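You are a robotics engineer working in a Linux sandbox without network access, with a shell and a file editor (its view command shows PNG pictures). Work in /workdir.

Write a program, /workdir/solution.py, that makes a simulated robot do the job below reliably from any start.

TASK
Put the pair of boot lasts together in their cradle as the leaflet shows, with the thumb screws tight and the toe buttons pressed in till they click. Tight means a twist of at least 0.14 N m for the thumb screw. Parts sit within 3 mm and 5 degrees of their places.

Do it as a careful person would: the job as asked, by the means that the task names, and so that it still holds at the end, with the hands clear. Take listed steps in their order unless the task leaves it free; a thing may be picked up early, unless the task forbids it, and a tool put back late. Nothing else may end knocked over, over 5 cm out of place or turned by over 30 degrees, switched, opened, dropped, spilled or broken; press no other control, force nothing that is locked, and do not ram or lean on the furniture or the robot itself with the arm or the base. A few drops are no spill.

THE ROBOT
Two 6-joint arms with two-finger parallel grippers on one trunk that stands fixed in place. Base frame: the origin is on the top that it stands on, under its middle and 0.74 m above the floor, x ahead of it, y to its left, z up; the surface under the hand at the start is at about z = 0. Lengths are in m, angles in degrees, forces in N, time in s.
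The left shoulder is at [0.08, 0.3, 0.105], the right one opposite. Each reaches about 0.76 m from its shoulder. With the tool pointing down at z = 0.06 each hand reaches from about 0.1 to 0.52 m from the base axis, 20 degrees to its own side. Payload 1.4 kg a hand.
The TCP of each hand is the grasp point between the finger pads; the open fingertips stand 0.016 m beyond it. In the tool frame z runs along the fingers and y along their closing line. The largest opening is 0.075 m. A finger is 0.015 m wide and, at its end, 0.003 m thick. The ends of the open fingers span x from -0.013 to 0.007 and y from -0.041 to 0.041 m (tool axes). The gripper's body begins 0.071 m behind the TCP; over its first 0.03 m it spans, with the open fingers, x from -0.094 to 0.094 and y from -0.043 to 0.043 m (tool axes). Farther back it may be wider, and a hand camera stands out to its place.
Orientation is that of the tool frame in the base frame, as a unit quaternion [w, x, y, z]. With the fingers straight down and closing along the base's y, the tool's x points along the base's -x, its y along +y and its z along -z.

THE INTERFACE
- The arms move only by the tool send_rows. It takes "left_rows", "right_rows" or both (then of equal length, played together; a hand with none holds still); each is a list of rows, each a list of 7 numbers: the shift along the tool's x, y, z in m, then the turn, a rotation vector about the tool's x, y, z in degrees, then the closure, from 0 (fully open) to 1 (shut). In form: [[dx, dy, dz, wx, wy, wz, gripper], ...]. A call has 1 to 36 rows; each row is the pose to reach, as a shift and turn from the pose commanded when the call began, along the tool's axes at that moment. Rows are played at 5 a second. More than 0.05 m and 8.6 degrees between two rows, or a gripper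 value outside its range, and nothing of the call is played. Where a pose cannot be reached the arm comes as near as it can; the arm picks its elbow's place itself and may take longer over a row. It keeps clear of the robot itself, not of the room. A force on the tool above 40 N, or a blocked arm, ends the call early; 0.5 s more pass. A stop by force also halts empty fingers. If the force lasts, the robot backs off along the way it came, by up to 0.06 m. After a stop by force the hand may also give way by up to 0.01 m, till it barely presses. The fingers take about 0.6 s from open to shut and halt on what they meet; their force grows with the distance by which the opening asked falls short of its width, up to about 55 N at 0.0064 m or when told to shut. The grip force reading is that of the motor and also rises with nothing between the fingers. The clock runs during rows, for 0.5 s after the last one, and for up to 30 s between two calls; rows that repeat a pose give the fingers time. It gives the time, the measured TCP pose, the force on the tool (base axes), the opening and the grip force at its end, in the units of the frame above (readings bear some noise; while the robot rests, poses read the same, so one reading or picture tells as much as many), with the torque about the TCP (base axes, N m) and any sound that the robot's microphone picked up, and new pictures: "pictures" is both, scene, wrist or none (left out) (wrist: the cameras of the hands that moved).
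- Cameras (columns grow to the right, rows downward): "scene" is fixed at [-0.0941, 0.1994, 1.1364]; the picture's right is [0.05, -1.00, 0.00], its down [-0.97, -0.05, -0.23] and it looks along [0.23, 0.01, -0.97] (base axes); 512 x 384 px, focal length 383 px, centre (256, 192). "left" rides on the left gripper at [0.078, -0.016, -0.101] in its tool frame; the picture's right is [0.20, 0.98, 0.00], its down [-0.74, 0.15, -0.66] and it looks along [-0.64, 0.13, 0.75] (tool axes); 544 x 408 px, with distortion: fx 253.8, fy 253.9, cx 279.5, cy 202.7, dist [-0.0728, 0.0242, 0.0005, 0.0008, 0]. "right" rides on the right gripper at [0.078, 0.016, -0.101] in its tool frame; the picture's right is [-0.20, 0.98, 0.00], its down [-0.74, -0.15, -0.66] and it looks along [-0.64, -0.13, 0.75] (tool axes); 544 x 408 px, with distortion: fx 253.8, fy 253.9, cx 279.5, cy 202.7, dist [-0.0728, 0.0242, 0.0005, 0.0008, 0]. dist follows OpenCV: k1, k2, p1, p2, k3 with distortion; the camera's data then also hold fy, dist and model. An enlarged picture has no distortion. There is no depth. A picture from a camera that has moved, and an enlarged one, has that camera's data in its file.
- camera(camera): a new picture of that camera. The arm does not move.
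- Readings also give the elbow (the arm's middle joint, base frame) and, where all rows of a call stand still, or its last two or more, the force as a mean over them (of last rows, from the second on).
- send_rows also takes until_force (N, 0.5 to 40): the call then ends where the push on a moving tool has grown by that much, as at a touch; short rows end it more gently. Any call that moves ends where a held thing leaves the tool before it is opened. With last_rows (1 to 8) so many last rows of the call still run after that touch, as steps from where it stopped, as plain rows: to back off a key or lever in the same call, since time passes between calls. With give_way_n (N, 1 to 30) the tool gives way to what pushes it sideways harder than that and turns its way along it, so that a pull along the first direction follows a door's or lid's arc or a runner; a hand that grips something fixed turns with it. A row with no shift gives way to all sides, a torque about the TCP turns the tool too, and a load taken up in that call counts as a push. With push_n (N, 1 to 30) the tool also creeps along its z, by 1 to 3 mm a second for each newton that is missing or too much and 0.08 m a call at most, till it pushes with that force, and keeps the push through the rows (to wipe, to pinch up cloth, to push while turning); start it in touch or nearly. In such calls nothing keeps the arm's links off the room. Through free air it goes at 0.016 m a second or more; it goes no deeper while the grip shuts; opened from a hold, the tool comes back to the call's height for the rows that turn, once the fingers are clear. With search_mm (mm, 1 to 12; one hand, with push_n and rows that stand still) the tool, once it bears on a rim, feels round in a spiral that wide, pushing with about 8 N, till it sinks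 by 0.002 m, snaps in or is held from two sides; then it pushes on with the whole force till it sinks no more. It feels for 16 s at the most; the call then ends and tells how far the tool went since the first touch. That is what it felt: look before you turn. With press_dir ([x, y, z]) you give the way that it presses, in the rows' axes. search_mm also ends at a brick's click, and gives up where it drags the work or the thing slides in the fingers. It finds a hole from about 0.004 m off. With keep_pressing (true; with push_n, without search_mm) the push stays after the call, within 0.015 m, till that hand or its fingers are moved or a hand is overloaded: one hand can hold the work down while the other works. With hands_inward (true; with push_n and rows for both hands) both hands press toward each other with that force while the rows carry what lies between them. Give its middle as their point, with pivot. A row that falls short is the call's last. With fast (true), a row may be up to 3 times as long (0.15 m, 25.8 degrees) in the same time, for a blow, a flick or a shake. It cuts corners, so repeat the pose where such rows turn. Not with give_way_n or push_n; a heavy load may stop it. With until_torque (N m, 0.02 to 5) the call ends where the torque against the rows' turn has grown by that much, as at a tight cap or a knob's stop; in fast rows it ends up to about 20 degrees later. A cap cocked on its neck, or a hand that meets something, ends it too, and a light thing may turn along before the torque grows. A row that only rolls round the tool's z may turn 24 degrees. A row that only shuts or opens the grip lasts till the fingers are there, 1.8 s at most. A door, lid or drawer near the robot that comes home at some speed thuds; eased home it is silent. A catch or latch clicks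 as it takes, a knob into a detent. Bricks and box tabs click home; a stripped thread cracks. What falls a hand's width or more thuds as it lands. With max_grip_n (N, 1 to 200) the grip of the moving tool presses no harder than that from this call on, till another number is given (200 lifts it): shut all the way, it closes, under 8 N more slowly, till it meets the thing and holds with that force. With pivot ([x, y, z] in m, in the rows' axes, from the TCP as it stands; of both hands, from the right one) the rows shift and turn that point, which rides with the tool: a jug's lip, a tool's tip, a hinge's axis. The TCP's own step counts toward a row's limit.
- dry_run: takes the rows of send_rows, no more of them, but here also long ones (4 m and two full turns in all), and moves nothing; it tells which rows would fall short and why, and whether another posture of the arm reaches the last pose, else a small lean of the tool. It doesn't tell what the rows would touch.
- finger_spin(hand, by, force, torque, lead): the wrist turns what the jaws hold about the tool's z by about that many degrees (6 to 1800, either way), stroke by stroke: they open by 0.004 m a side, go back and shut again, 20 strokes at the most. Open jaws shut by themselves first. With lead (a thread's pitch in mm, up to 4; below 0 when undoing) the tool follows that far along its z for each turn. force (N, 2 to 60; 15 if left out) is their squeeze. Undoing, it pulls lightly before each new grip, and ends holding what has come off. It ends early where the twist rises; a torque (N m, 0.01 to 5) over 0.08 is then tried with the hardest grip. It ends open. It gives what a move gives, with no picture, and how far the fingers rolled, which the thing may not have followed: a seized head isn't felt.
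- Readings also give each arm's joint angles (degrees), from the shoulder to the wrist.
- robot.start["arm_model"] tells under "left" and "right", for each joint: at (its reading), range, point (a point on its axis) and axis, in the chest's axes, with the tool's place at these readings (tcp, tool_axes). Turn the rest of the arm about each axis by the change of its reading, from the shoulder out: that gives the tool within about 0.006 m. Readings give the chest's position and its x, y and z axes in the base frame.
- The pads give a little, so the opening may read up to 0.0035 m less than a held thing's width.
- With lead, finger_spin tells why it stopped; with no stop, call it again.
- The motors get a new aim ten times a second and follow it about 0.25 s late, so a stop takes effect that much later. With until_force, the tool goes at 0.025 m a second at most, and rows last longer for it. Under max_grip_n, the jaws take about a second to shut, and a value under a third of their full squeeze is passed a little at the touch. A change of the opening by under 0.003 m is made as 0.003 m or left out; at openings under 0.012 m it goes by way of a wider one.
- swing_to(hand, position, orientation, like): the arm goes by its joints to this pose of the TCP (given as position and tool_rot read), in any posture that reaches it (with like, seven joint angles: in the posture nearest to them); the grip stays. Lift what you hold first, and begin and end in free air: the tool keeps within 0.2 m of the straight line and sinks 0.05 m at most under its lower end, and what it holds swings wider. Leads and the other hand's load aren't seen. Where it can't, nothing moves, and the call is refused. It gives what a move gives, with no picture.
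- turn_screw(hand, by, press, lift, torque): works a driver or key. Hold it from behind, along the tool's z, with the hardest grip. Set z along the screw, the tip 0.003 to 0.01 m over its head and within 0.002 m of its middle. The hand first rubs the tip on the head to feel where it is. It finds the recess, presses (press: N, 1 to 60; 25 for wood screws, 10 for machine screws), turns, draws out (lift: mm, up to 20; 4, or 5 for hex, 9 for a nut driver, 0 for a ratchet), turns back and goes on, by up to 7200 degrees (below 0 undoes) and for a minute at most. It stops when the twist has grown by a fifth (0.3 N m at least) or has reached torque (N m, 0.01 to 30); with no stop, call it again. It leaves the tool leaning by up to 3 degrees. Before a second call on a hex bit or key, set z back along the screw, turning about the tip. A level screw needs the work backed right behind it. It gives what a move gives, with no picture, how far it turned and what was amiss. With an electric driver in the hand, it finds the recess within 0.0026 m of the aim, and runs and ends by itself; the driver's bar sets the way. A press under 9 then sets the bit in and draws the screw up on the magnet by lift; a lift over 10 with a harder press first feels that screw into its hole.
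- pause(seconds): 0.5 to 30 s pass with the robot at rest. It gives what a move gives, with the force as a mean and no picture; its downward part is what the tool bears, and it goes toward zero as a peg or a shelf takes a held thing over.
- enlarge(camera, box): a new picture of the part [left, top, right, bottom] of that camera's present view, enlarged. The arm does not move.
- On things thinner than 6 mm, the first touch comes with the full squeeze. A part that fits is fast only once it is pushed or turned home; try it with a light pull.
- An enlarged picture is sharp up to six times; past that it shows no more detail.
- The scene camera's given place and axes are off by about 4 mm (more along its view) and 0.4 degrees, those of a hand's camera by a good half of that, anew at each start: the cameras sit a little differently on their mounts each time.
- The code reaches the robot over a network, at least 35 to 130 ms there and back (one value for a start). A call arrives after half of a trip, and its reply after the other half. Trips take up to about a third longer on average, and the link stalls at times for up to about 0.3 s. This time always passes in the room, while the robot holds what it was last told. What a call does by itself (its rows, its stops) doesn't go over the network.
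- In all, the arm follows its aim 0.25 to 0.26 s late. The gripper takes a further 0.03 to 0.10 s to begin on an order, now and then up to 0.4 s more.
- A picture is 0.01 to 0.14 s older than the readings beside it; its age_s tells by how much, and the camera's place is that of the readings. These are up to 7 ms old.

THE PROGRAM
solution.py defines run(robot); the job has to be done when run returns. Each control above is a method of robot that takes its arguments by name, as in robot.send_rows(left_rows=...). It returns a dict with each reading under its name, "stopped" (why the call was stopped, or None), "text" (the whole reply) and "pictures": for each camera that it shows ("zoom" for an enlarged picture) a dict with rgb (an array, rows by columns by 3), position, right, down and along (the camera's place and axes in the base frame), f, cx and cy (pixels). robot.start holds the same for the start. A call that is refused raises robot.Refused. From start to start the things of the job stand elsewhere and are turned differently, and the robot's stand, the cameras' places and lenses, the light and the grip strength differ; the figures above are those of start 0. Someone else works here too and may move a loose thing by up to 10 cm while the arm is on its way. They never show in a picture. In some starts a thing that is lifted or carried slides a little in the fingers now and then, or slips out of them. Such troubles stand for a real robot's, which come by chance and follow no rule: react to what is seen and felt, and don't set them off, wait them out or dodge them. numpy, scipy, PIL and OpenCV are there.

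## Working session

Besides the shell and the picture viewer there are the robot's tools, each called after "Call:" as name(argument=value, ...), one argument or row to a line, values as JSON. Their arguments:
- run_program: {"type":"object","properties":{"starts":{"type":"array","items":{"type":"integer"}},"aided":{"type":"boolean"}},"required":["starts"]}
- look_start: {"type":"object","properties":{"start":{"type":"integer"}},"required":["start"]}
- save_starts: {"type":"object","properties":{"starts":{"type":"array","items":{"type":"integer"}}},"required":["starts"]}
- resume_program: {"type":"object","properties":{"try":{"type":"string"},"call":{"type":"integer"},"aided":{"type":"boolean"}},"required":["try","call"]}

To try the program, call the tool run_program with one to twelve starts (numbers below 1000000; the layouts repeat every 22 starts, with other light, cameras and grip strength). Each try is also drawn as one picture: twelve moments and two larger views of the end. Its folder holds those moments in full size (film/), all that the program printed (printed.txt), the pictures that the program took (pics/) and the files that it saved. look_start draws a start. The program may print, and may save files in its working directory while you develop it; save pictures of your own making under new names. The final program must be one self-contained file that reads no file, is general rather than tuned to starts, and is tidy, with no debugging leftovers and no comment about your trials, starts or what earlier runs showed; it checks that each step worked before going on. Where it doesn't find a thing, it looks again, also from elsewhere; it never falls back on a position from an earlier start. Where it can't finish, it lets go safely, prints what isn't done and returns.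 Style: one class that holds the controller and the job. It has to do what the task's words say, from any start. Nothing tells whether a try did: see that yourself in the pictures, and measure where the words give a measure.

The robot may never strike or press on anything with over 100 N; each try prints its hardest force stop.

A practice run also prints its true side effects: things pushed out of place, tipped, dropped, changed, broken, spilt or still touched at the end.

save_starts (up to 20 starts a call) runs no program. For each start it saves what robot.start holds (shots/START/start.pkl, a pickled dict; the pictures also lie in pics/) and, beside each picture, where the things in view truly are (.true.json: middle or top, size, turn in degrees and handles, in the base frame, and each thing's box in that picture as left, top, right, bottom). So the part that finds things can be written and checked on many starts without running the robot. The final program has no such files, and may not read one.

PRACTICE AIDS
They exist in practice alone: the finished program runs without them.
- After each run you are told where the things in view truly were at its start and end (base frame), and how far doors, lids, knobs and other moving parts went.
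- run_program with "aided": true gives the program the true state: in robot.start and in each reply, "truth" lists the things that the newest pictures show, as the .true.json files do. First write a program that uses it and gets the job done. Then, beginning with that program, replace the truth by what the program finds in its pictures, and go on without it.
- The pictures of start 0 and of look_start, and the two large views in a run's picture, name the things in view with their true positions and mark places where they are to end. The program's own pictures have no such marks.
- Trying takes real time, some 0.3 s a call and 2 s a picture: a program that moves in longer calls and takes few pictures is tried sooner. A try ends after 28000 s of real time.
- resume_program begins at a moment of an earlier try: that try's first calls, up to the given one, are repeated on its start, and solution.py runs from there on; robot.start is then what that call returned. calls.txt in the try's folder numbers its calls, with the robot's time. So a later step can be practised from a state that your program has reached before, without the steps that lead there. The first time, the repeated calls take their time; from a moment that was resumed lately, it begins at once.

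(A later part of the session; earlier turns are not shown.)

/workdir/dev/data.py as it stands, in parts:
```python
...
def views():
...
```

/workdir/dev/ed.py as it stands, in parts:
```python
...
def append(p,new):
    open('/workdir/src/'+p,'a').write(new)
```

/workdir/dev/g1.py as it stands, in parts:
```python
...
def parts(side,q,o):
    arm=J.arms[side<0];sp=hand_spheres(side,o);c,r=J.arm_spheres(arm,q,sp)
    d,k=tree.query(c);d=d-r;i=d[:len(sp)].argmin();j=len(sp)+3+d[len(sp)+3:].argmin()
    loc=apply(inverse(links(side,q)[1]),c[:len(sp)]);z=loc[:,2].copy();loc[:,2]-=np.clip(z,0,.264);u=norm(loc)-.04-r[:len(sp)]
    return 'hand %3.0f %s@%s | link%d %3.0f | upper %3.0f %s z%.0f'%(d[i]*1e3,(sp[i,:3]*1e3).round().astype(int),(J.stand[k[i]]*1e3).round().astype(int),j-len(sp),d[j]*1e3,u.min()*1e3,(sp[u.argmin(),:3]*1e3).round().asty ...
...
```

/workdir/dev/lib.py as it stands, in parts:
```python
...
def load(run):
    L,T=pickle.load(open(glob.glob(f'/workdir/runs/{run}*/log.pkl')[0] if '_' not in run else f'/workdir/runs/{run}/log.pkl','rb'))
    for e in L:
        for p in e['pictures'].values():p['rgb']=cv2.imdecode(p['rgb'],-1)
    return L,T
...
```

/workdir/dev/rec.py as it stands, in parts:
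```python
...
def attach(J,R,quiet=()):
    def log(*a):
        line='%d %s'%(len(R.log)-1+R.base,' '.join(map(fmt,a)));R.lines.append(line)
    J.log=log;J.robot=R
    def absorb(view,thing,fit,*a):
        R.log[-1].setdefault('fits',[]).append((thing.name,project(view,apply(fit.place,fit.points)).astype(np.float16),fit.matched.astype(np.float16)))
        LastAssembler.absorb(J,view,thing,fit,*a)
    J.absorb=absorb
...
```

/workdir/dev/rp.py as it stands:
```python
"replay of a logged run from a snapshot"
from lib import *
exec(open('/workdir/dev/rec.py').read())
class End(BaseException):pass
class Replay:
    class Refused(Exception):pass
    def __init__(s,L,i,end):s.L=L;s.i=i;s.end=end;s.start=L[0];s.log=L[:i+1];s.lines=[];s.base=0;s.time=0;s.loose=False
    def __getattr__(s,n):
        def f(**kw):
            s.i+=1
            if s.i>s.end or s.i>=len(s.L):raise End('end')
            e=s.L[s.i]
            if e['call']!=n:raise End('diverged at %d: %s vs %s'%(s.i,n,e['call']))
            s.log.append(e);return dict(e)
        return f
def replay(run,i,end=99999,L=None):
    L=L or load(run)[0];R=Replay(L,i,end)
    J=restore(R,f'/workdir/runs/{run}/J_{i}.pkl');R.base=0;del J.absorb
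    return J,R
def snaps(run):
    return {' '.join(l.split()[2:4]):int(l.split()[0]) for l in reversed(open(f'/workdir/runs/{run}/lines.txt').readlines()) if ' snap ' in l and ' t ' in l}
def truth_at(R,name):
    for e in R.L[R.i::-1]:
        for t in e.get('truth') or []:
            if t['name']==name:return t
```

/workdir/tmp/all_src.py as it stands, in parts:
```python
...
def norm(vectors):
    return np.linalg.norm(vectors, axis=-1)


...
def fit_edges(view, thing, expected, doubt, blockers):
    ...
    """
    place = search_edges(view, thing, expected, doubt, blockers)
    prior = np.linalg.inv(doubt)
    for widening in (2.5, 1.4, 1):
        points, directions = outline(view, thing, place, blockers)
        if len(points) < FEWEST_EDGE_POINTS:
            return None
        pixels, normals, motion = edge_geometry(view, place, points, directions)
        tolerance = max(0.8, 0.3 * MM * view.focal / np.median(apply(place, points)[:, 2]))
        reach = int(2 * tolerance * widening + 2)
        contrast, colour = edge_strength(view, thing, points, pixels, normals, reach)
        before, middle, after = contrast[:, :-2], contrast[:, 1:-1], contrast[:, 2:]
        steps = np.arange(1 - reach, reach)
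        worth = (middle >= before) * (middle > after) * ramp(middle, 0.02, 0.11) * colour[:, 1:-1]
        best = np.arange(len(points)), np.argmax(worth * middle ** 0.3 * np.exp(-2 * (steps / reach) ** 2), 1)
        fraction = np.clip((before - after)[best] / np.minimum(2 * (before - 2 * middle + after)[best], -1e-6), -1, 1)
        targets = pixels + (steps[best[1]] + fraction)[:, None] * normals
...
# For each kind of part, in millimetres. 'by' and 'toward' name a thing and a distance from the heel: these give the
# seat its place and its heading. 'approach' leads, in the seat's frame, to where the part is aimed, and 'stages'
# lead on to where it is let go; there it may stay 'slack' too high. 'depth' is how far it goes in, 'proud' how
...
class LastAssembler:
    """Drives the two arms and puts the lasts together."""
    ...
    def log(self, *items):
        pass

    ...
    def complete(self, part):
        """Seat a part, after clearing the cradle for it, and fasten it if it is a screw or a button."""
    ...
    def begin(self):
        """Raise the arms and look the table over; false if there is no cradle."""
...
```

```bash
cd /workdir/dev; cp -r ../src ../tmp/src_033; cat > t32.py <<'EOF'
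"collect approaches"
from rp import *
for run in sys.argv[1:]:
    L=load(run)[0];idxs=sorted(int(f.split('_')[-1][:-4]) for f in glob.glob(f'/workdir/runs/{run}/J_*.pkl'))
    lines=open(f'/workdir/runs/{run}/lines.txt').readlines()
    S=[(int(l.split()[0]),' '.join(l.split()[2:4])) for l in lines if l.split()[1]=='snap'][:12]
    for k,(i,name) in enumerate([(0,None)]+S[:-1]):
        if i:J,R=replay(run,i,L=L)
        else:R=Replay(L,0,99999);J=LastAssembler(R);attach(J,R);del J.absorb
        part=J.parts[k];insp=J.inspect
        def z(arm,p,*a):
            seen=insp(arm,p,*a);fr=sys._getframe(1)
            if seen and fr.f_code.co_name=='approach' and not p.seated and 'tolerance' not in fr.f_locals and 'seen' not in fr.f_locals:
                D={k:v for k,v in J.__dict__.items() if not callable(v)};D.update(robot=None,views=J.views[-1:],unmapped=[],clutter=None,stand=None)
                hs=[(q.holds,q.shape) for q in J.parts];cs=J.cradle.shape;J.cradle.shape=None
                for q in J.parts:q.holds=q.shape=None
                v=J.views[-1];tt=v.tints;v.tints={}
                pickle.dump((D,J.arms.index(arm) if False else int(arm is J.arms[1]),[q is p for q in J.parts].index(True),fr.f_locals['grasp'],fr.f_locals['hold']),open(f'/workdir/tmp/ap/{run}_{R.i:04d}.pkl','wb'))
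                v.tints=tt
                for q,h in zip(J.parts,hs):q.holds,q.shape=h
                J.cradle.shape=cs
            return seen
        J.inspect=z
        if part.kind=='screw':
            def stop(p):raise End('seated')
            J.tighten=stop
        R.end=min(S[k][0],i+260)
        try:
            if not i:J.begin()
            J.complete(part);print(run,part.name,'ok',R.i)
        except End as e:print(run,part.name,e,R.i)
        except Exception as e:print(run,part.name,repr(e),R.i)
EOF
export OMP_NUM_THREADS=1 OPENBLAS_NUM_THREADS=1; mkdir -p ../tmp/ap; (timeout 570 python3 t32.py 033_start10 033_start13 033_start16 033_start17 > ../tmp/a.txt 2>&1 &) ; timeout 570 python3 t32.py 033_start26 033_start22 033_start25  033_start30 > ../tmp/b.txt 2>&1; grep -v ' ok ' ../tmp/a.txt ../tmp/b.txt | grep -v seated | cut -c1-100; ls ../tmp/ap | wc -l; du -sh ../tmp/ap
```

```text
69
90M	../tmp/ap
```

```bash
cd /workdir/dev; cat > t33.py <<'EOF'
import pickle,glob,numpy as np
rows=[]
for d in sorted(glob.glob('/workdir/runs/03[023]_*')):
    try:L,T=pickle.load(open(d+'/log.pkl','rb'))
    except Exception:continue
    for l in open(d+'/lines.txt'):
        if ' closed ' in l:
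            w=l.replace('[','').replace(']','').split();i=int(w[0]);h='left' if 'left_rows' in L[i]['kw'] else 'right'
            j=i-1
            while L[j]['call']!='send_rows':j-=1
            F=np.array(L[j][h+'_wrist_force']);m=np.array(w[5:8],float)*1000
            rows.append((np.linalg.norm(F),d[-11:],i,w[3],w[4],F,m))
print(len(rows),np.percentile([r[0] for r in rows],[50,75,90,95]))
for r in sorted(rows,key=lambda r:-r[0])[:22]:print('%.1f'%r[0],*r[1:])
print()
for r in sorted(rows,key=lambda r:-np.linalg.norm(r[6]))[:14]:print('%.1f'%r[0],*r[1:])
EOF
python3 t33.py; sed -n '/^def hand_spheres/,/^def /p;/^def leeway/,/^def /p' ../src/*.py | uniq
```

```text
277 [1.00498756 1.42478068 2.02671646 3.20808816]
23.7 030_start18 554 thimble 0.0257 [ -7.7 -20.2   9.7] [  5.1   9.8 -11.6]
10.1 033_start26 967 button 0 [ 0.9  0.2 10.1] [4.4 0.1 0.6]
9.1 033_start26 1057 button 0.012 [-4.6  1.3  7.8] [ 5.  -0.4 -0.5]
9.0 /032_start8 587 instep 0.0456 [-5.1 -0.8  7.4] [-0.2 -1.1 -5.7]
5.3 030_start18 974 button 0.0143 [-2.6 -3.6  2.9] [0.5 0.7 0.8]
5.1 033_start10 293 instep 0.0559 [-3.7  3.3 -1. ] [-0.5  0.2  1.3]
4.4 /030_start5 934 button 0.0124 [3.3 2.8 0.6] [-0.8 -0.4  1.3]
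4.4 033_start25 50 thimble 0.0194 [3.3 2.8 0.5] [-0.1 -0.3  0.3]
4.3 033_start22 335 instep 0.0546 [4.  0.7 1.3] [-0.4  1.1  0.7]
3.8 033_start30 335 heel 0.0587 [-3.7 -0.4 -0.7] [-0.1  0.1  0.9]
3.8 /032_start3 236 heel 0.0497 [-1.1  3.5 -0.9] [-1.1 -0.1 -0.5]
3.7 033_start16 280 instep 0.0547 [-2.7 -2.5 -0.4] [-0.3 -1.   0.3]
3.5 033_start10 726 button 0.0124 [-1.4 -3.1  0.9] [-0.6  0.4  0.7]
3.2 033_start25 74 thimble 0.0192 [-1.1 -3.  -0.5] [ 0.1 -0.2  0.9]
3.2 033_start22 309 instep 0.0558 [ 2.5 -2.   0. ] [0.9 0.5 0.9]
3.2 033_start26 1151 button 0.0124 [-1.   0.8  2.9] [-0.1  0.3  1.6]
3.1 033_start26 562 instep 0.056 [-2.1  2.2 -0.7] [ 0.1 -0.1  1. ]
3.1 /032_start8 303 heel 0.0499 [ 2.3 -2.1  0. ] [-0.6 -0.9  0.9]
2.9 033_start26 788 screw 0.02 [-0.9 -0.5  2.7] [1.9 0.2 0.6]
2.8 /032_start3 284 heel 0.05 [-2.2  1.5  0.7] [ 0.4  1.3 -0.5]
2.7 /030_start5 432 instep 0.0555 [-1.7 -2.1  0.4] [ 0.8 -0.9 -0.6]
2.6 030_start18 1025 button 0.0124 [ 0.3 -1.7  1.9] [1.  0.5 0.1]

23.7 030_start18 554 thimble 0.0257 [ -7.7 -20.2   9.7] [  5.1   9.8 -11.6]
0.7 033_start13 746 thimble 0.0186 [-0.6  0.1  0.4] [-1.3  0.1 -5.9]
9.0 /032_start8 587 instep 0.0456 [-5.1 -0.8  7.4] [-0.2 -1.1 -5.7]
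1.4 /030_start5 686 thimble 0.0198 [-0.5  1.3 -0.4] [-1.2  0.1 -4.9]
9.1 033_start26 1057 button 0.012 [-4.6  1.3  7.8] [ 5.  -0.4 -0.5]
1.5 /032_start3 332 heel 0.05 [-0.8  1.3  0. ] [ 0.2  3.  -4. ]
1.4 /032_start3 170 heel 0.0595 [ 1.2 -0.1  0.8] [-1.6  2.1  3.6]
10.1 033_start26 967 button 0 [ 0.9  0.2 10.1] [4.4 0.1 0.6]
0.9 /032_start3 654 instep 0.056 [-0.3  0.1  0.8] [-1.2  3.5  2.4]
1.0 030_start18 248 instep 0.0581 [ 0.  -1.  -0.1] [-1.8 -1.2  3.8]
1.5 033_start25 570 thimble 0.0186 [-0.6  0.5 -1.3] [-3.9  0.1 -1.5]
1.2 033_start25 532 thimble 0.0186 [ 0.6 -1.   0.3] [ 1.6 -0.3  3.5]
1.4 /030_start5 806 button 0.0127 [-0.1  1.4  0.3] [-3.5 -0.1 -0.2]
0.6 033_start30 305 heel 0.0585 [-0.5  0.3 -0.1] [-2.1  1.5  1.5]
def hand_spheres(side, opening):
    """Spheres (x, y, z, radius) in the tool frame that cover the hand and its camera."""
    half = opening / MM / 2
    rows = ((14, 2, (-2, 1.5, 5)), (9, 3, (4, -2, -8)), (2, 4, (3, -6, -15)), (-8, 6, (1, -12, -24)),
            (-20, 8, (-1, -18, -36)), (-34, 11, (-4, -28, -52)), (-48, 10, (-80,)), (-58, 14, (-7, -40, -76)))
    fingers = [(x, sign * (half + radius), z, radius) for z, radius, xs in rows for x in xs for sign in (1, -1)]
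    body = [(x, y, -86, 22) for x in (-12, -44, -74) for y in (-25, 25)]
    return np.array(fingers + body + [(-44, 0, -120, 37), (85, -16 * side, -108, 21), (40, -8 * side, -115, 14)]) * MM

def leeway(spheres):
    """The gap that the hand's spheres need: the farther from the fingertips, the less sure their place."""
    return 0.5 * MM + 0.035 * norm(spheres[:, :3] - [0, 0, 0.012])

# Spheres that stand for the blocks where they may hide something.
BULK = {'heel': np.array([(-30, 0, 30, 38), (-10, 0, 70, 36), (35, 0, 25, 38)]) * MM,
        'fore': np.array([(-25, 0, 18, 44), (25, 0, 8, 42)]) * MM, 'instep': np.array([(-8, 0, 14, 38)]) * MM}

# Spheres that cover the upper arm, the forearm and the wrist, by link.
ARM_SPHERES = {1: np.array([(0, 0, z, 44) for z in (140, 200, 264)]) * MM,
               2: np.array([(x, 0, 60, radius) for x, radius in ((45, 45), (115, 33), (180, 33), (245, 42))]) * MM,
               3: np.array([(0, 0, -74, 40), (52, 0, -65, 36)]) * MM}

def sphere_points(spheres):
```

```bash
cd /workdir; ls; ls src dev; wc -l src/*.py
```

```text
__pycache__
dev
kin_test.py
pics
runs
shots
solution.py
src
start0
tmp
tools_montage.py
dev:
base.py
bz.py
c.py
cal1.pkl
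cal1.py
cal2.py
cal3.pkl
cal3.py
data.py
e.py
e1.py
e2.py
e3.py
e4.py
e5.py
e6.py
e7.py
ed.py
f.sh
fit1.pkl
fit1.py
g1.py
g2.py
g3.py
g4.py
kin.py
l.sh
lay.py
lib.py
mk.sh
mock.py
rec.py
rp.py
shapes.py
show.py
t.py
t10.py
t11.py
t12.py
t13.py
t14.py
t15.py
t16.py
t17.py
t18.py
t19.py
t2.py
t20.py
t21.py
t22.py
t23.py
t24.py
t25.py
t26.py
t27.py
t28.py
t29.py
t3.py
t30.py
t31.py
t32.py
t33.py
t4.py
t5.py
t6.py
t7.py
t8.py
t9.py
tm.py
tm2.py
tr.py
v.py
vis0.py
x1.py
x10.py
x11.py
x12.py
x13.py
x2.py
x3.py
x4.py
x5.py
x6.py
x7.py
x8.py
x9.py

src:
a_kin.py
b_shapes.py
c_vision.py
c_wgrasp.py
d_state.py
e_motion.py
f_search.py
g_plan.py
h_handle.py
i_job.py
   186 src/a_kin.py
   289 src/b_shapes.py
   321 src/c_vision.py
   120 src/c_wgrasp.py
   254 src/d_state.py
   247 src/e_motion.py
   472 src/f_search.py
   132 src/g_plan.py
   406 src/h_handle.py
   166 src/i_job.py
  2593 total
```

```bash
cd /workdir; cat src/h_handle.py
```

```text
    # ------------------------------------------------------------------------------- taking and leaving

    def inspect(self, arm, part, others=(), marks=np.zeros((0, 3))):
        """Measure a part closely, together with other things and marks near it; false if it doesn't show."""
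        def enlarged():
            points = np.r_[apply(self.world_pose(part), part.shape.sparse), marks]
            close = self.zoom(view, points) if part.kind in PROFILES else None
            return close is not None and part.name in self.track(close, [part, *others])

        view = self.observe(arm)
        seen = part.pose is not None and (enlarged() or part.name in view.seen)
        if not seen and part.pose is not None:
            if part.holder and part.kind != 'button':
                self.unsettle(part, 10)
            fit = self.measure(view, part, 3 if part.holder else 7, 7)
            seen = self.convincing(view, part, fit) and fit.share > 0.5
            if seen:
                self.loosen(part, 5, 1 if part.holder and part.kind == 'button' else 7)
                self.absorb(view, part, fit)
                enlarged()
        return seen and part.pose is not None

    def miss(self, arm, goal, points):
        """How far points given in the tool frame are from where the goal puts them; height counts for less."""
        return norm((apply(self.tool(arm), points) - apply(goal, points)) * [1, 1, 0.6]).max()

    def settle(self, arm, goal, points, tolerance, tries=3):
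        """Steer to a pose, and again till the readings tell that the points have got there."""
        for _ in range(tries):
            if self.miss(arm, goal, points) > tolerance and not self.steer(arm, goal):
                return False
        return self.miss(arm, goal, points) < 5 * MM

    def reach(self, arm, goal, then):
        """Travel to a tool pose, leaning where the arm needs that, if the tool can go on from there to another."""
        postures = self.postures(arm, blend(self.leaned(arm, goal[None])[0], then, np.linspace(0, 1, 5)))
        return self.travel(arm, postures[0], onward=postures[1:])

    def withdraw(self, arm, back=0.0, up=0.0):
        """Move the tool back along its fingers or straight up by so many millimetres."""
        goal = shift(0, 0, up * MM) @ self.tool(arm) @ shift(0, 0, -back * MM)
        return self.steer(arm, self.leaned(arm, goal[None]), 0.07, 0.4)

    def shun(self, arm, tool):
        """Keep later plans away from a tool pose that has failed."""
        arm.barred += [q for q in self.postures(arm, tool[None]) if np.isfinite(q).all()]

    def lose(self, part):
        """Give up what was known of a part's place, except where to begin the search."""
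        if part.pose is not None:
            part.last_seen = self.world_pose(part)[:3, 3]
        if part.holder:
            part.holder.held = None
        part.pose, part.holder, part.seated, part.done, self.views = None, None, False, False, []

    def approach(self, arm, part, grasp, hold):
        """Bring the fingers by sight to a grasp on a part; false if they can't or the part isn't where it was."""
        thought = part.pose
        self.set_opening(arm, min(arm.opening, hold.opening * MM))
        if not self.reach(arm, part.pose @ grasp @ shift(0, 0, -hold.back * MM), part.pose @ grasp):
            self.shun(arm, thought @ grasp)
            return False
        self.set_opening(arm, hold.opening * MM)
        if not part.seated:
            self.loosen(part, (1.5, 1.5, 0.2), (0.1, 0.1, 2))
        seen = self.inspect(arm, part)
        if not seen and part.pose is not None and self.withdraw(arm, up=LIFT):
            seen = self.inspect(arm, part)
            self.withdraw(arm, up=-LIFT * seen)
        if not seen:
            self.shun(arm, thought @ grasp)
            self.lose(part)
            return False
        if norm(apply(part.pose, part.shape.sparse) - apply(thought, part.shape.sparse)).max() > 0.008:
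            return False
        if self.steer(arm, self.leaned(arm, (part.pose @ grasp @ shift(0, 0, -0.02))[None])):
            self.inspect(arm, part)
            tolerance = (1.5 if part.kind in BLOCKS else 0.9) * MM
            if part.pose is not None and self.settle(arm, part.pose @ grasp, np.array([[0, 0, 0.014]]), tolerance):
                return True
        self.shun(arm, thought @ grasp)
        self.withdraw(arm, hold.back)
        return False

    def pick(self, arm, part, grasp, hold):
        """Take a part and lift it; false if the fingers didn't get it."""
        if not self.approach(arm, part, grasp, hold):
            return False
        held = inverse(self.tool(arm)) @ part.pose
        self.set_opening(arm, 0.0)
        self.log('closed', part.name, arm.opening, to_twist(grasp @ held))
        if arm.opening < (EMPTY if part.kind in BLOCKS else 0.6 * hold.width * MM):
            self.set_opening(arm, hold.opening * MM)
            self.withdraw(arm, hold.back)
            self.lose(part)
            return False
        if part.kind in PROFILES and hold.across:
            squared = from_twist(np.r_[0, 0, 0, np.cross([0, held[1, 2], 0], held[:3, 2])]) @ held
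            self.put(part, pose(squared[:3, :3], held[:3, 3] * [1, 0, 1]), (1.2, 0.4, 1.2), (1, 2, 1), arm)
        else:
            self.put(part, held, 2, 2.5, arm)
        arm.held, arm.hold, part.seated, self.latched = part, hold, False, False
        self.withdraw(arm, up=LIFT)
        return self.still_held(arm)

    def still_held(self, arm):
        """Whether the fingers still feel the part that they took; if not, it has to be found again."""
        if arm.held and arm.opening < EMPTY:
            self.log('slipped', arm.held.name, self.world_pose(arm.held)[:3, 3])
            self.lose(arm.held)
        return arm.held is not None

    def let_go(self, arm):
        """Ease off, open the fingers round the held part and draw them back.

        If a rim hems them in they rise first, and a finger that lies under the part slides out level.
        """
        part, shut = arm.held, arm.opening
        place = self.world_pose(part)
        self.steer(arm, self.tool(arm), learn=0)
        self.set_opening(arm, arm.hold.opening * MM)
        for _ in range(4):
            if arm.opening < min(shut + 5 * MM, (arm.hold.opening - 2) * MM):
                self.log('hemmed', arm.opening)
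                self.set_opening(arm, 0.0)
                self.steer(arm, shift(0, 0, 2 * MM) @ self.tool(arm), learn=0)
                self.set_opening(arm, arm.hold.opening * MM)
        arm.held = None
        self.put(part, place, 1.5, 2)
        tool = self.tool(arm)
        if part.kind in BLOCKS and abs(tool[2, 1]) > 0.7:
            self.steer(arm, shift(*-0.04 * unit(tool[:3, 2] * [1, 1, 0])) @ tool, learn=0)
        self.withdraw(arm, arm.hold.back, 6 * (part.kind in PROFILES))

    def carry(self, arm, goals, above, costs):
        """Carry the held part over the cheapest of some poses that can be reached; gives its index or None."""
        for _ in range(6):
            if not self.still_held(arm):
                break
            for self.daring in [daring for daring in DARING if daring >= self.daring]:
                self.clutter = None
                prices = costs(self.room(arm), inverse(arm.held.pose)[None])[:, 0]
                if np.isfinite(prices).any():
                    break
            else:
                break
            tool = goals[prices.argmin()] @ inverse(arm.held.pose)
            if self.reach(arm, shift(*above) @ tool, tool):
                return prices.argmin()
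            if self.still_held(arm):
                self.shun(arm, tool)
        return None

    def set_down(self, arm, part, leaving):
        """Leave the held part on the table, at whichever of some places is best."""
        spins = spins_of(part, leaving.places[:200], 7.5)
        poses, dislikes = spins.reshape(-1, 4, 4), np.repeat(leaving.costs[:200], spins.shape[1])[:, None]
        chosen = self.carry(arm, poses, (0, 0, LIFT * MM),
                            lambda room, grasps: self.table_costs(arm, room, arm.hold, poses, grasps) + dislikes)
        if chosen is None:
            return
        place = poses[chosen]
        self.unsettle(part, 3)
        self.inspect(arm, part)
        for height in (7, 0.5):
            if self.still_held(arm):
                self.steer(arm, shift(0, 0, height * MM) @ place @ inverse(part.pose), learn=0.6 * (height > 1))
        if self.still_held(arm):
            self.let_go(arm)
            level_place = shift(*part.pose[:2, 3], place[2, 3]) @ pose(place[:3, :3])
            self.put(part, level_place, (2, 2, 0.3), (0.2, 0.2, 3) if part.kind in BLOCKS else (1, 1, 8))
            stays = np.allclose(leaving.places, leaving.rests) and (part.kind in PROFILES or place[2, 2] > 0.99)
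            if not stays or not self.inspect(arm, part):
                self.lose(part)
                self.observe(arm)

    # ------------------------------------------------------------------------------- fitting

    def beneath(self, part):
        """The cradle and the seated blocks of the last that a part belongs to."""
        return [self.cradle] + [other for other in self.parts if other.seated and other.side == part.side
                                and other.kind in BLOCKS and other is not part]

    def insert(self, arm, part):
        """Carry the held part to its seat, aim it by sight, lower it in and let go; false if it hasn't gone in."""
        handling, attitudes = HANDLING[part.kind], attitudes_of(part)[0]

        def goal(offset):
            return self.seat(part) @ shift(*(offset + aside) * MM) @ attitudes[chosen] @ inverse(part.pose)

        low, aside = np.add(handling.stages[-1], (0, 0, handling.slack)) * MM, np.zeros(3)
        chosen = self.carry(arm, self.seat(part) @ shift(*low) @ attitudes,
                            self.seat(part)[:3, :3] @ (np.multiply(handling.approach[0], MM) - low),
                            lambda room, grasps: self.seating_costs(arm, room, part, grasps))
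        if chosen is None:
            return False
        for attempt in range(7):
            aside = (attempt > 1) * 1.2 * turn(Z, 100 * attempt - 110)[:3, 0]
            self.unsettle(part, 6 if attempt and part.kind != 'button' else 1.5)
            if not self.aim(arm, part, goal, handling.approach[1:] * (attempt == 0) + handling.approach[-1:] * 2):
                break
            if self.lower(arm, part, goal, feel=attempt > 0 and part.kind == 'button'):
                self.let_go(arm)
                return True
            if not self.still_held(arm) or not self.steer(arm, goal(handling.approach[-1]), learn=0):
                break
        if self.still_held(arm):
            self.shun(arm, goal(handling.stages[-1]))
            self.steer(arm, self.leaned(arm, goal(handling.approach[0])[None]))
        return False

    def aim(self, arm, part, goal, offsets):
        """Bring the held part by sight to these offsets from its seat; false if it is lost or the arm falls short."""
        handling, bottom = HANDLING[part.kind], part.shape.sparse[:, 2].min()
        foot = part.shape.sparse[part.shape.sparse[:, 2] < bottom + 0.005]
        mouth = circle(0, 0, bottom / MM + handling.depth, 14) * MM
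        self.loosen_last(part.side, (0.6, 0.6, 0.1), (0.1, 0.1, 0.3))
        for block in self.beneath(part)[1:]:
            if block.kind in (handling.by[0], handling.toward[0]):
                self.loosen(block, (0.3, 0.3, 0.05), (0.05, 0.05, 0.2))
        for offset in offsets:
            if self.still_held(arm):
                seen = self.inspect(arm, part, self.beneath(part), apply(self.seat(part), mouth))
            if not self.still_held(arm):
                return False
            self.log('aim', part.name, seen, round(self.miss(arm, goal(offset), apply(part.pose, foot)) / MM, 1), [n[0] + n.split()[-1][0] for n in self.views[-1].seen] if self.views else '')
            if not self.settle(arm, goal(offset), apply(part.pose, foot), 0.7 * MM):
                return False
        return self.still_held(arm)

    def lower(self, arm, part, goal, feel):
        """Lower the held part stage by stage, feeling round for the hole if need be; false where it stays above."""
        handling = HANDLING[part.kind]

        def lag(lead=0.0):
            heights = np.stack([self.tool(arm), goal(offset)]) @ part.pose @ [lead, 0, 0, 1]
            return (heights[0, 2] - heights[1, 2]) / MM + min(offset[2], 0) - 25 * lead

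        for offset in handling.stages:
            self.steer(arm, goal(offset), 0.025, 0)
            if self.still_held(arm) and handling.slack < lag() < handling.slack + 3.5:
                self.steer(arm, goal(np.subtract(offset, (0, 0, lag() + 1))), 0.025, 0)
            if feel and self.still_held(arm) and lag() > handling.slack:
                self.log('feel')
                self.push_down(arm, 8, 5, search_mm=3)
                if self.still_held(arm):
                    self.steer(arm, goal(offset), 0.025, 0)
            entering = part.kind == 'heel' and offset is handling.stages[1]
            if entering and self.still_held(arm):
                self.unsettle(part, 3)
                self.inspect(arm, part, self.beneath(part))
            if not self.still_held(arm):
                return False
            self.log('stage', offset, to_twist(inverse(self.seat(part)) @ self.world_pose(part)) / np.r_[[MM] * 3, [DEGREE] * 3])
            if lag(0.06 * entering) > handling.slack:
                return False
        return True

    def push_down(self, arm, force, rows, **options):
        """Press straight down with a force, and ease off again."""
        reply = self.send(arm, np.stack([arm.command] * rows), push_n=force, press_dir=(-arm.command[2, :3]).tolist(),
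                          **options)
        self.log('pushed', force, reply.get('heard'), self.tool(arm)[:3, 3] / MM, reply[arm.name + '_wrist_force'])
        self.resync(arm)
        return reply

    def lean_of(self, view, button):
        """The best fitting of the poses that a button can have in its socket: upright, or leaning on the rim."""
        seat = self.seat(button)
        leaning = turn(Z, np.arange(0, 360, 30)) @ shift(3.7 * MM, 0, 0) @ turn(Y, 43) @ shift(0, 0, 3.5 * MM)
        places = [seat, *seat @ leaning]
        view = self.zoom(view, apply(seat, 1.6 * button.shape.sparse)) or view
        fits = [self.try_at(view, button, place, 0.7, 1.5 if place is seat else 4) for place in places]
        scores = [(fit.matched - 0.3).sum() / np.sqrt(fit.count) if fit else -9 for fit in fits]
        self.log('lean', np.array(scores))
        return places[np.argmax(scores + 0.5 * (np.arange(len(scores)) == 0))]

    def in_seat(self, part):
        off, block = inverse(self.seat(part)) @ part.pose, part.kind in BLOCKS
        return (norm(off[:2, 3]) < 3 * MM and off[2, 3] < (2.5 + 1.5 * HANDLING[part.kind].proud + (not block)) * MM
                and off[2, 2] > np.cos((2.5 if block else 12) * DEGREE))

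    def check_seated(self, arm, part):
        """Look, if need be from a second place, whether a part that was let go lies in its seat."""
        released = self.seat(part) if part.pose is None else part.pose
        for again in (False, True):
            if again and not self.withdraw(arm, up=LIFT):
                break
            if part.kind == 'button':
                self.put(part, self.seat(part), 1, 2)
                self.put(part, self.lean_of(self.photograph(arm), part), 1, 3)
            elif part.kind in PROFILES:
                self.put(part, self.seat(part) @ shift(0, 0, HANDLING[part.kind].proud * MM), (0.7, 0.7, 3), 2)
            else:
                part.seated = flush = part.kind == 'instep'
                self.put(part, level(released, self.seat(part)[2, 3]), 0.8 if flush else 1.5, 0.4 if flush else 1.2)
            seen = self.inspect(arm, part, self.beneath(part))
            self.log('seated?', part.name, seen and to_twist(inverse(self.seat(part)) @ part.pose) / np.r_[[MM] * 3, [DEGREE] * 3])
            part.seated = seen and self.in_seat(part)
            if part.seated:
                break
        if not seen:
            self.lose(part)
        elif part.seated and part.kind in BLOCKS:
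            self.put(part, level(part.pose, self.seat(part)[2, 3]), (0.7, 0.7, 0.2), (0.15, 0.15, 0.7))

    # ------------------------------------------------------------------------------- fastening

    def stances(self, part, spot, leans, hold):
        """Grasps round a seated part that have it at a spot in the tool frame: by arm, lean and clockwise heading."""
        self.put(part, pose(position=part.pose[:3, 3]), (0.7, 0.7, 1), 1)
        grasps = turn(Z, np.arange(0, -360, -10)) @ DOWN @ turn(Y, leans)[:, None] @ shift(*np.negative(spot) * MM)
        costs = [self.stance_costs(arm, self.room(arm, without=part, parked=True), part.pose @ grasps, hold, 0, 0)
                 + 0.7 * (arm is not self.busy) for arm in self.arms]
        return grasps, np.array(costs) + np.abs(leans)[:, None] / 15

    def stands_proud(self, arm, part):
        """By how many millimetres a seated turned part is seen to stand above its final place; NaN if unseen."""
        self.put(part, self.seat(part) @ shift(0, 0, HANDLING[part.kind].proud / 2 * MM), (0.7, 0.7, 2), 1.5)
        if not self.inspect(arm, part, self.beneath(part)):
            return np.nan
        self.log('proud', part.name, (part.pose[:3, 3] - self.seat(part)[:3, 3]) / MM)
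        return (part.pose[2, 3] - self.seat(part)[2, 3]) / MM

    def widest_sweep(self, screw, hold):
        """The arm that can turn a seated screw farthest in one stroke and the grasps along that stroke, or None."""
        grasps, costs = self.stances(screw, (1, 0, 13), np.array([0, -8, 8, -16, 16, -24, 24]), hold)
        headings = (np.arange(36)[:, None] + np.arange(23)) % 36
        worst = np.maximum.accumulate(costs[:, :, headings], -1)
        merits = np.log(np.arange(23) + 0.01) - 0.15 * worst
        arm, lean, first, steps = np.unravel_index(merits.argmax(), merits.shape)
        return (self.arms[arm], grasps[lean, headings[first, :steps + 1]]) if steps >= 4 else None

    def swivel(self, arm, screw, grasps, speed, sink=0.0, **options):
        """Turn the hand about a screw through a series of grasps, going down by so much on the way."""
        if len(grasps) < 2:
            return {'complete': True, 'stopped': None}
        tools = shift(0, 0, np.linspace(0, -sink, len(grasps))) @ pose(position=screw.pose[:3, 3]) @ grasps
        postures = self.postures(arm, tools)
        if np.isnan(postures).any():
            return {'complete': False, 'stopped': None}
        return self.follow(arm, [postures], speed, 0 if options else 0.6, **options)

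    def turn_down(self, arm, screw, grasps, hold):
        """Turn a screw stroke by stroke: quickly and lightly till it binds, then twice slowly up to the twist."""
        here, bound, turned, pads = len(grasps) // 2, 0, 0, np.array([[0, 0, 0.013]])
        while turned < 3000:
            firm = bound or turned > 2200
            first = max(0, here - 5) if firm else 0
            if not self.swivel(arm, screw, grasps[first:here + 1][::-1], 0.2)['complete']:
                return False
            if turned < 500 or firm:
                self.loosen(screw, (0.3, 0.3, 0.5), 0.1)
                self.inspect(arm, screw, self.beneath(screw))
            self.settle(arm, pose(position=screw.pose[:3, 3]) @ grasps[first], pads, 1.5 * MM)
            self.set_opening(arm, 0.0, max_grip_n=200 if firm else 15)
            gripped, stroke = arm.opening > 0.015, grasps[first:first + 6] if firm else grasps
            reply = gripped and self.swivel(arm, screw, stroke, 0.01 if firm else 0.2, len(stroke) * PITCH / 20 * MM,
                                            until_torque=TWIST if firm else 0.08)
            here = norm(rotation_vector(inverse(pose(position=screw.pose[:3, 3]) @ grasps) @ self.tool(arm))).argmin()
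            self.log('stroke', firm, turned, here - first, arm.opening, reply and (reply['stopped'], reply[arm.name + '_wrist_torque'], reply[arm.name + '_wrist_force']), (self.tool(arm) @ [0, 0, 0.013, 1] - screw.pose[:, 3])[:3] / MM, (screw.pose - self.seat(screw))[2, 3] / MM)
            self.set_opening(arm, hold.opening * MM, max_grip_n=200)
            held_back = gripped and 'torque' in (reply['stopped'] or '')
            if not held_back and not (gripped and reply['complete']):
                return False
            bound, turned = held_back * (max(bound, firm) + 1), turned + 10 * max(here - first, 3)
            if bound == 3:
                return True
            sunk = screw.pose[2, 3] - (here - first) * PITCH / 36 * MM
            screw.pose[2, 3] = max(sunk, self.seat(screw)[2, 3])
        return False

    def tighten(self, screw):
        """Turn a seated screw down by its head; true if it has stood the twist and its head is seen to be down."""
        hold = Record(opening=32, back=35)
        sweep = self.widest_sweep(screw, hold)
        if sweep is None:
            return False
        arm, grasps = sweep
        self.employ(arm)
        self.log('over', screw.name, arm.name, len(grasps))
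        if not screw.seated or not self.approach(arm, screw, grasps[len(grasps) // 2], hold):
            return False
        tight = self.turn_down(arm, screw, grasps, hold)
        self.withdraw(arm, hold.back)
        return not self.stands_proud(arm, screw) > 3 and tight

    def press(self, button):
        """Press a seated button with the shut fingertips, harder each time, till it clicks."""
        hold = Record(opening=0, back=35)
        grasps, costs = self.stances(button, (1.5, 0, 25), np.array([0, -8, 8, -16, 16, -24, 24]), hold)
        arm, *best = np.unravel_index(costs.argmin(), costs.shape)
        arm = self.arms[arm]
        if self.latched or np.isinf(costs.min()):
            return self.latched
        self.employ(arm)
        self.log('over', button.name, arm.name, costs.min())
        if not button.seated or not self.approach(arm, button, grasps[tuple(best)], hold):
            return False
        for force in PUSHES:
            if not self.latched:
                self.push_down(arm, force, 12)
        self.withdraw(arm, hold.back)
        self.check_seated(arm, button)
        return self.latched and button.seated
```

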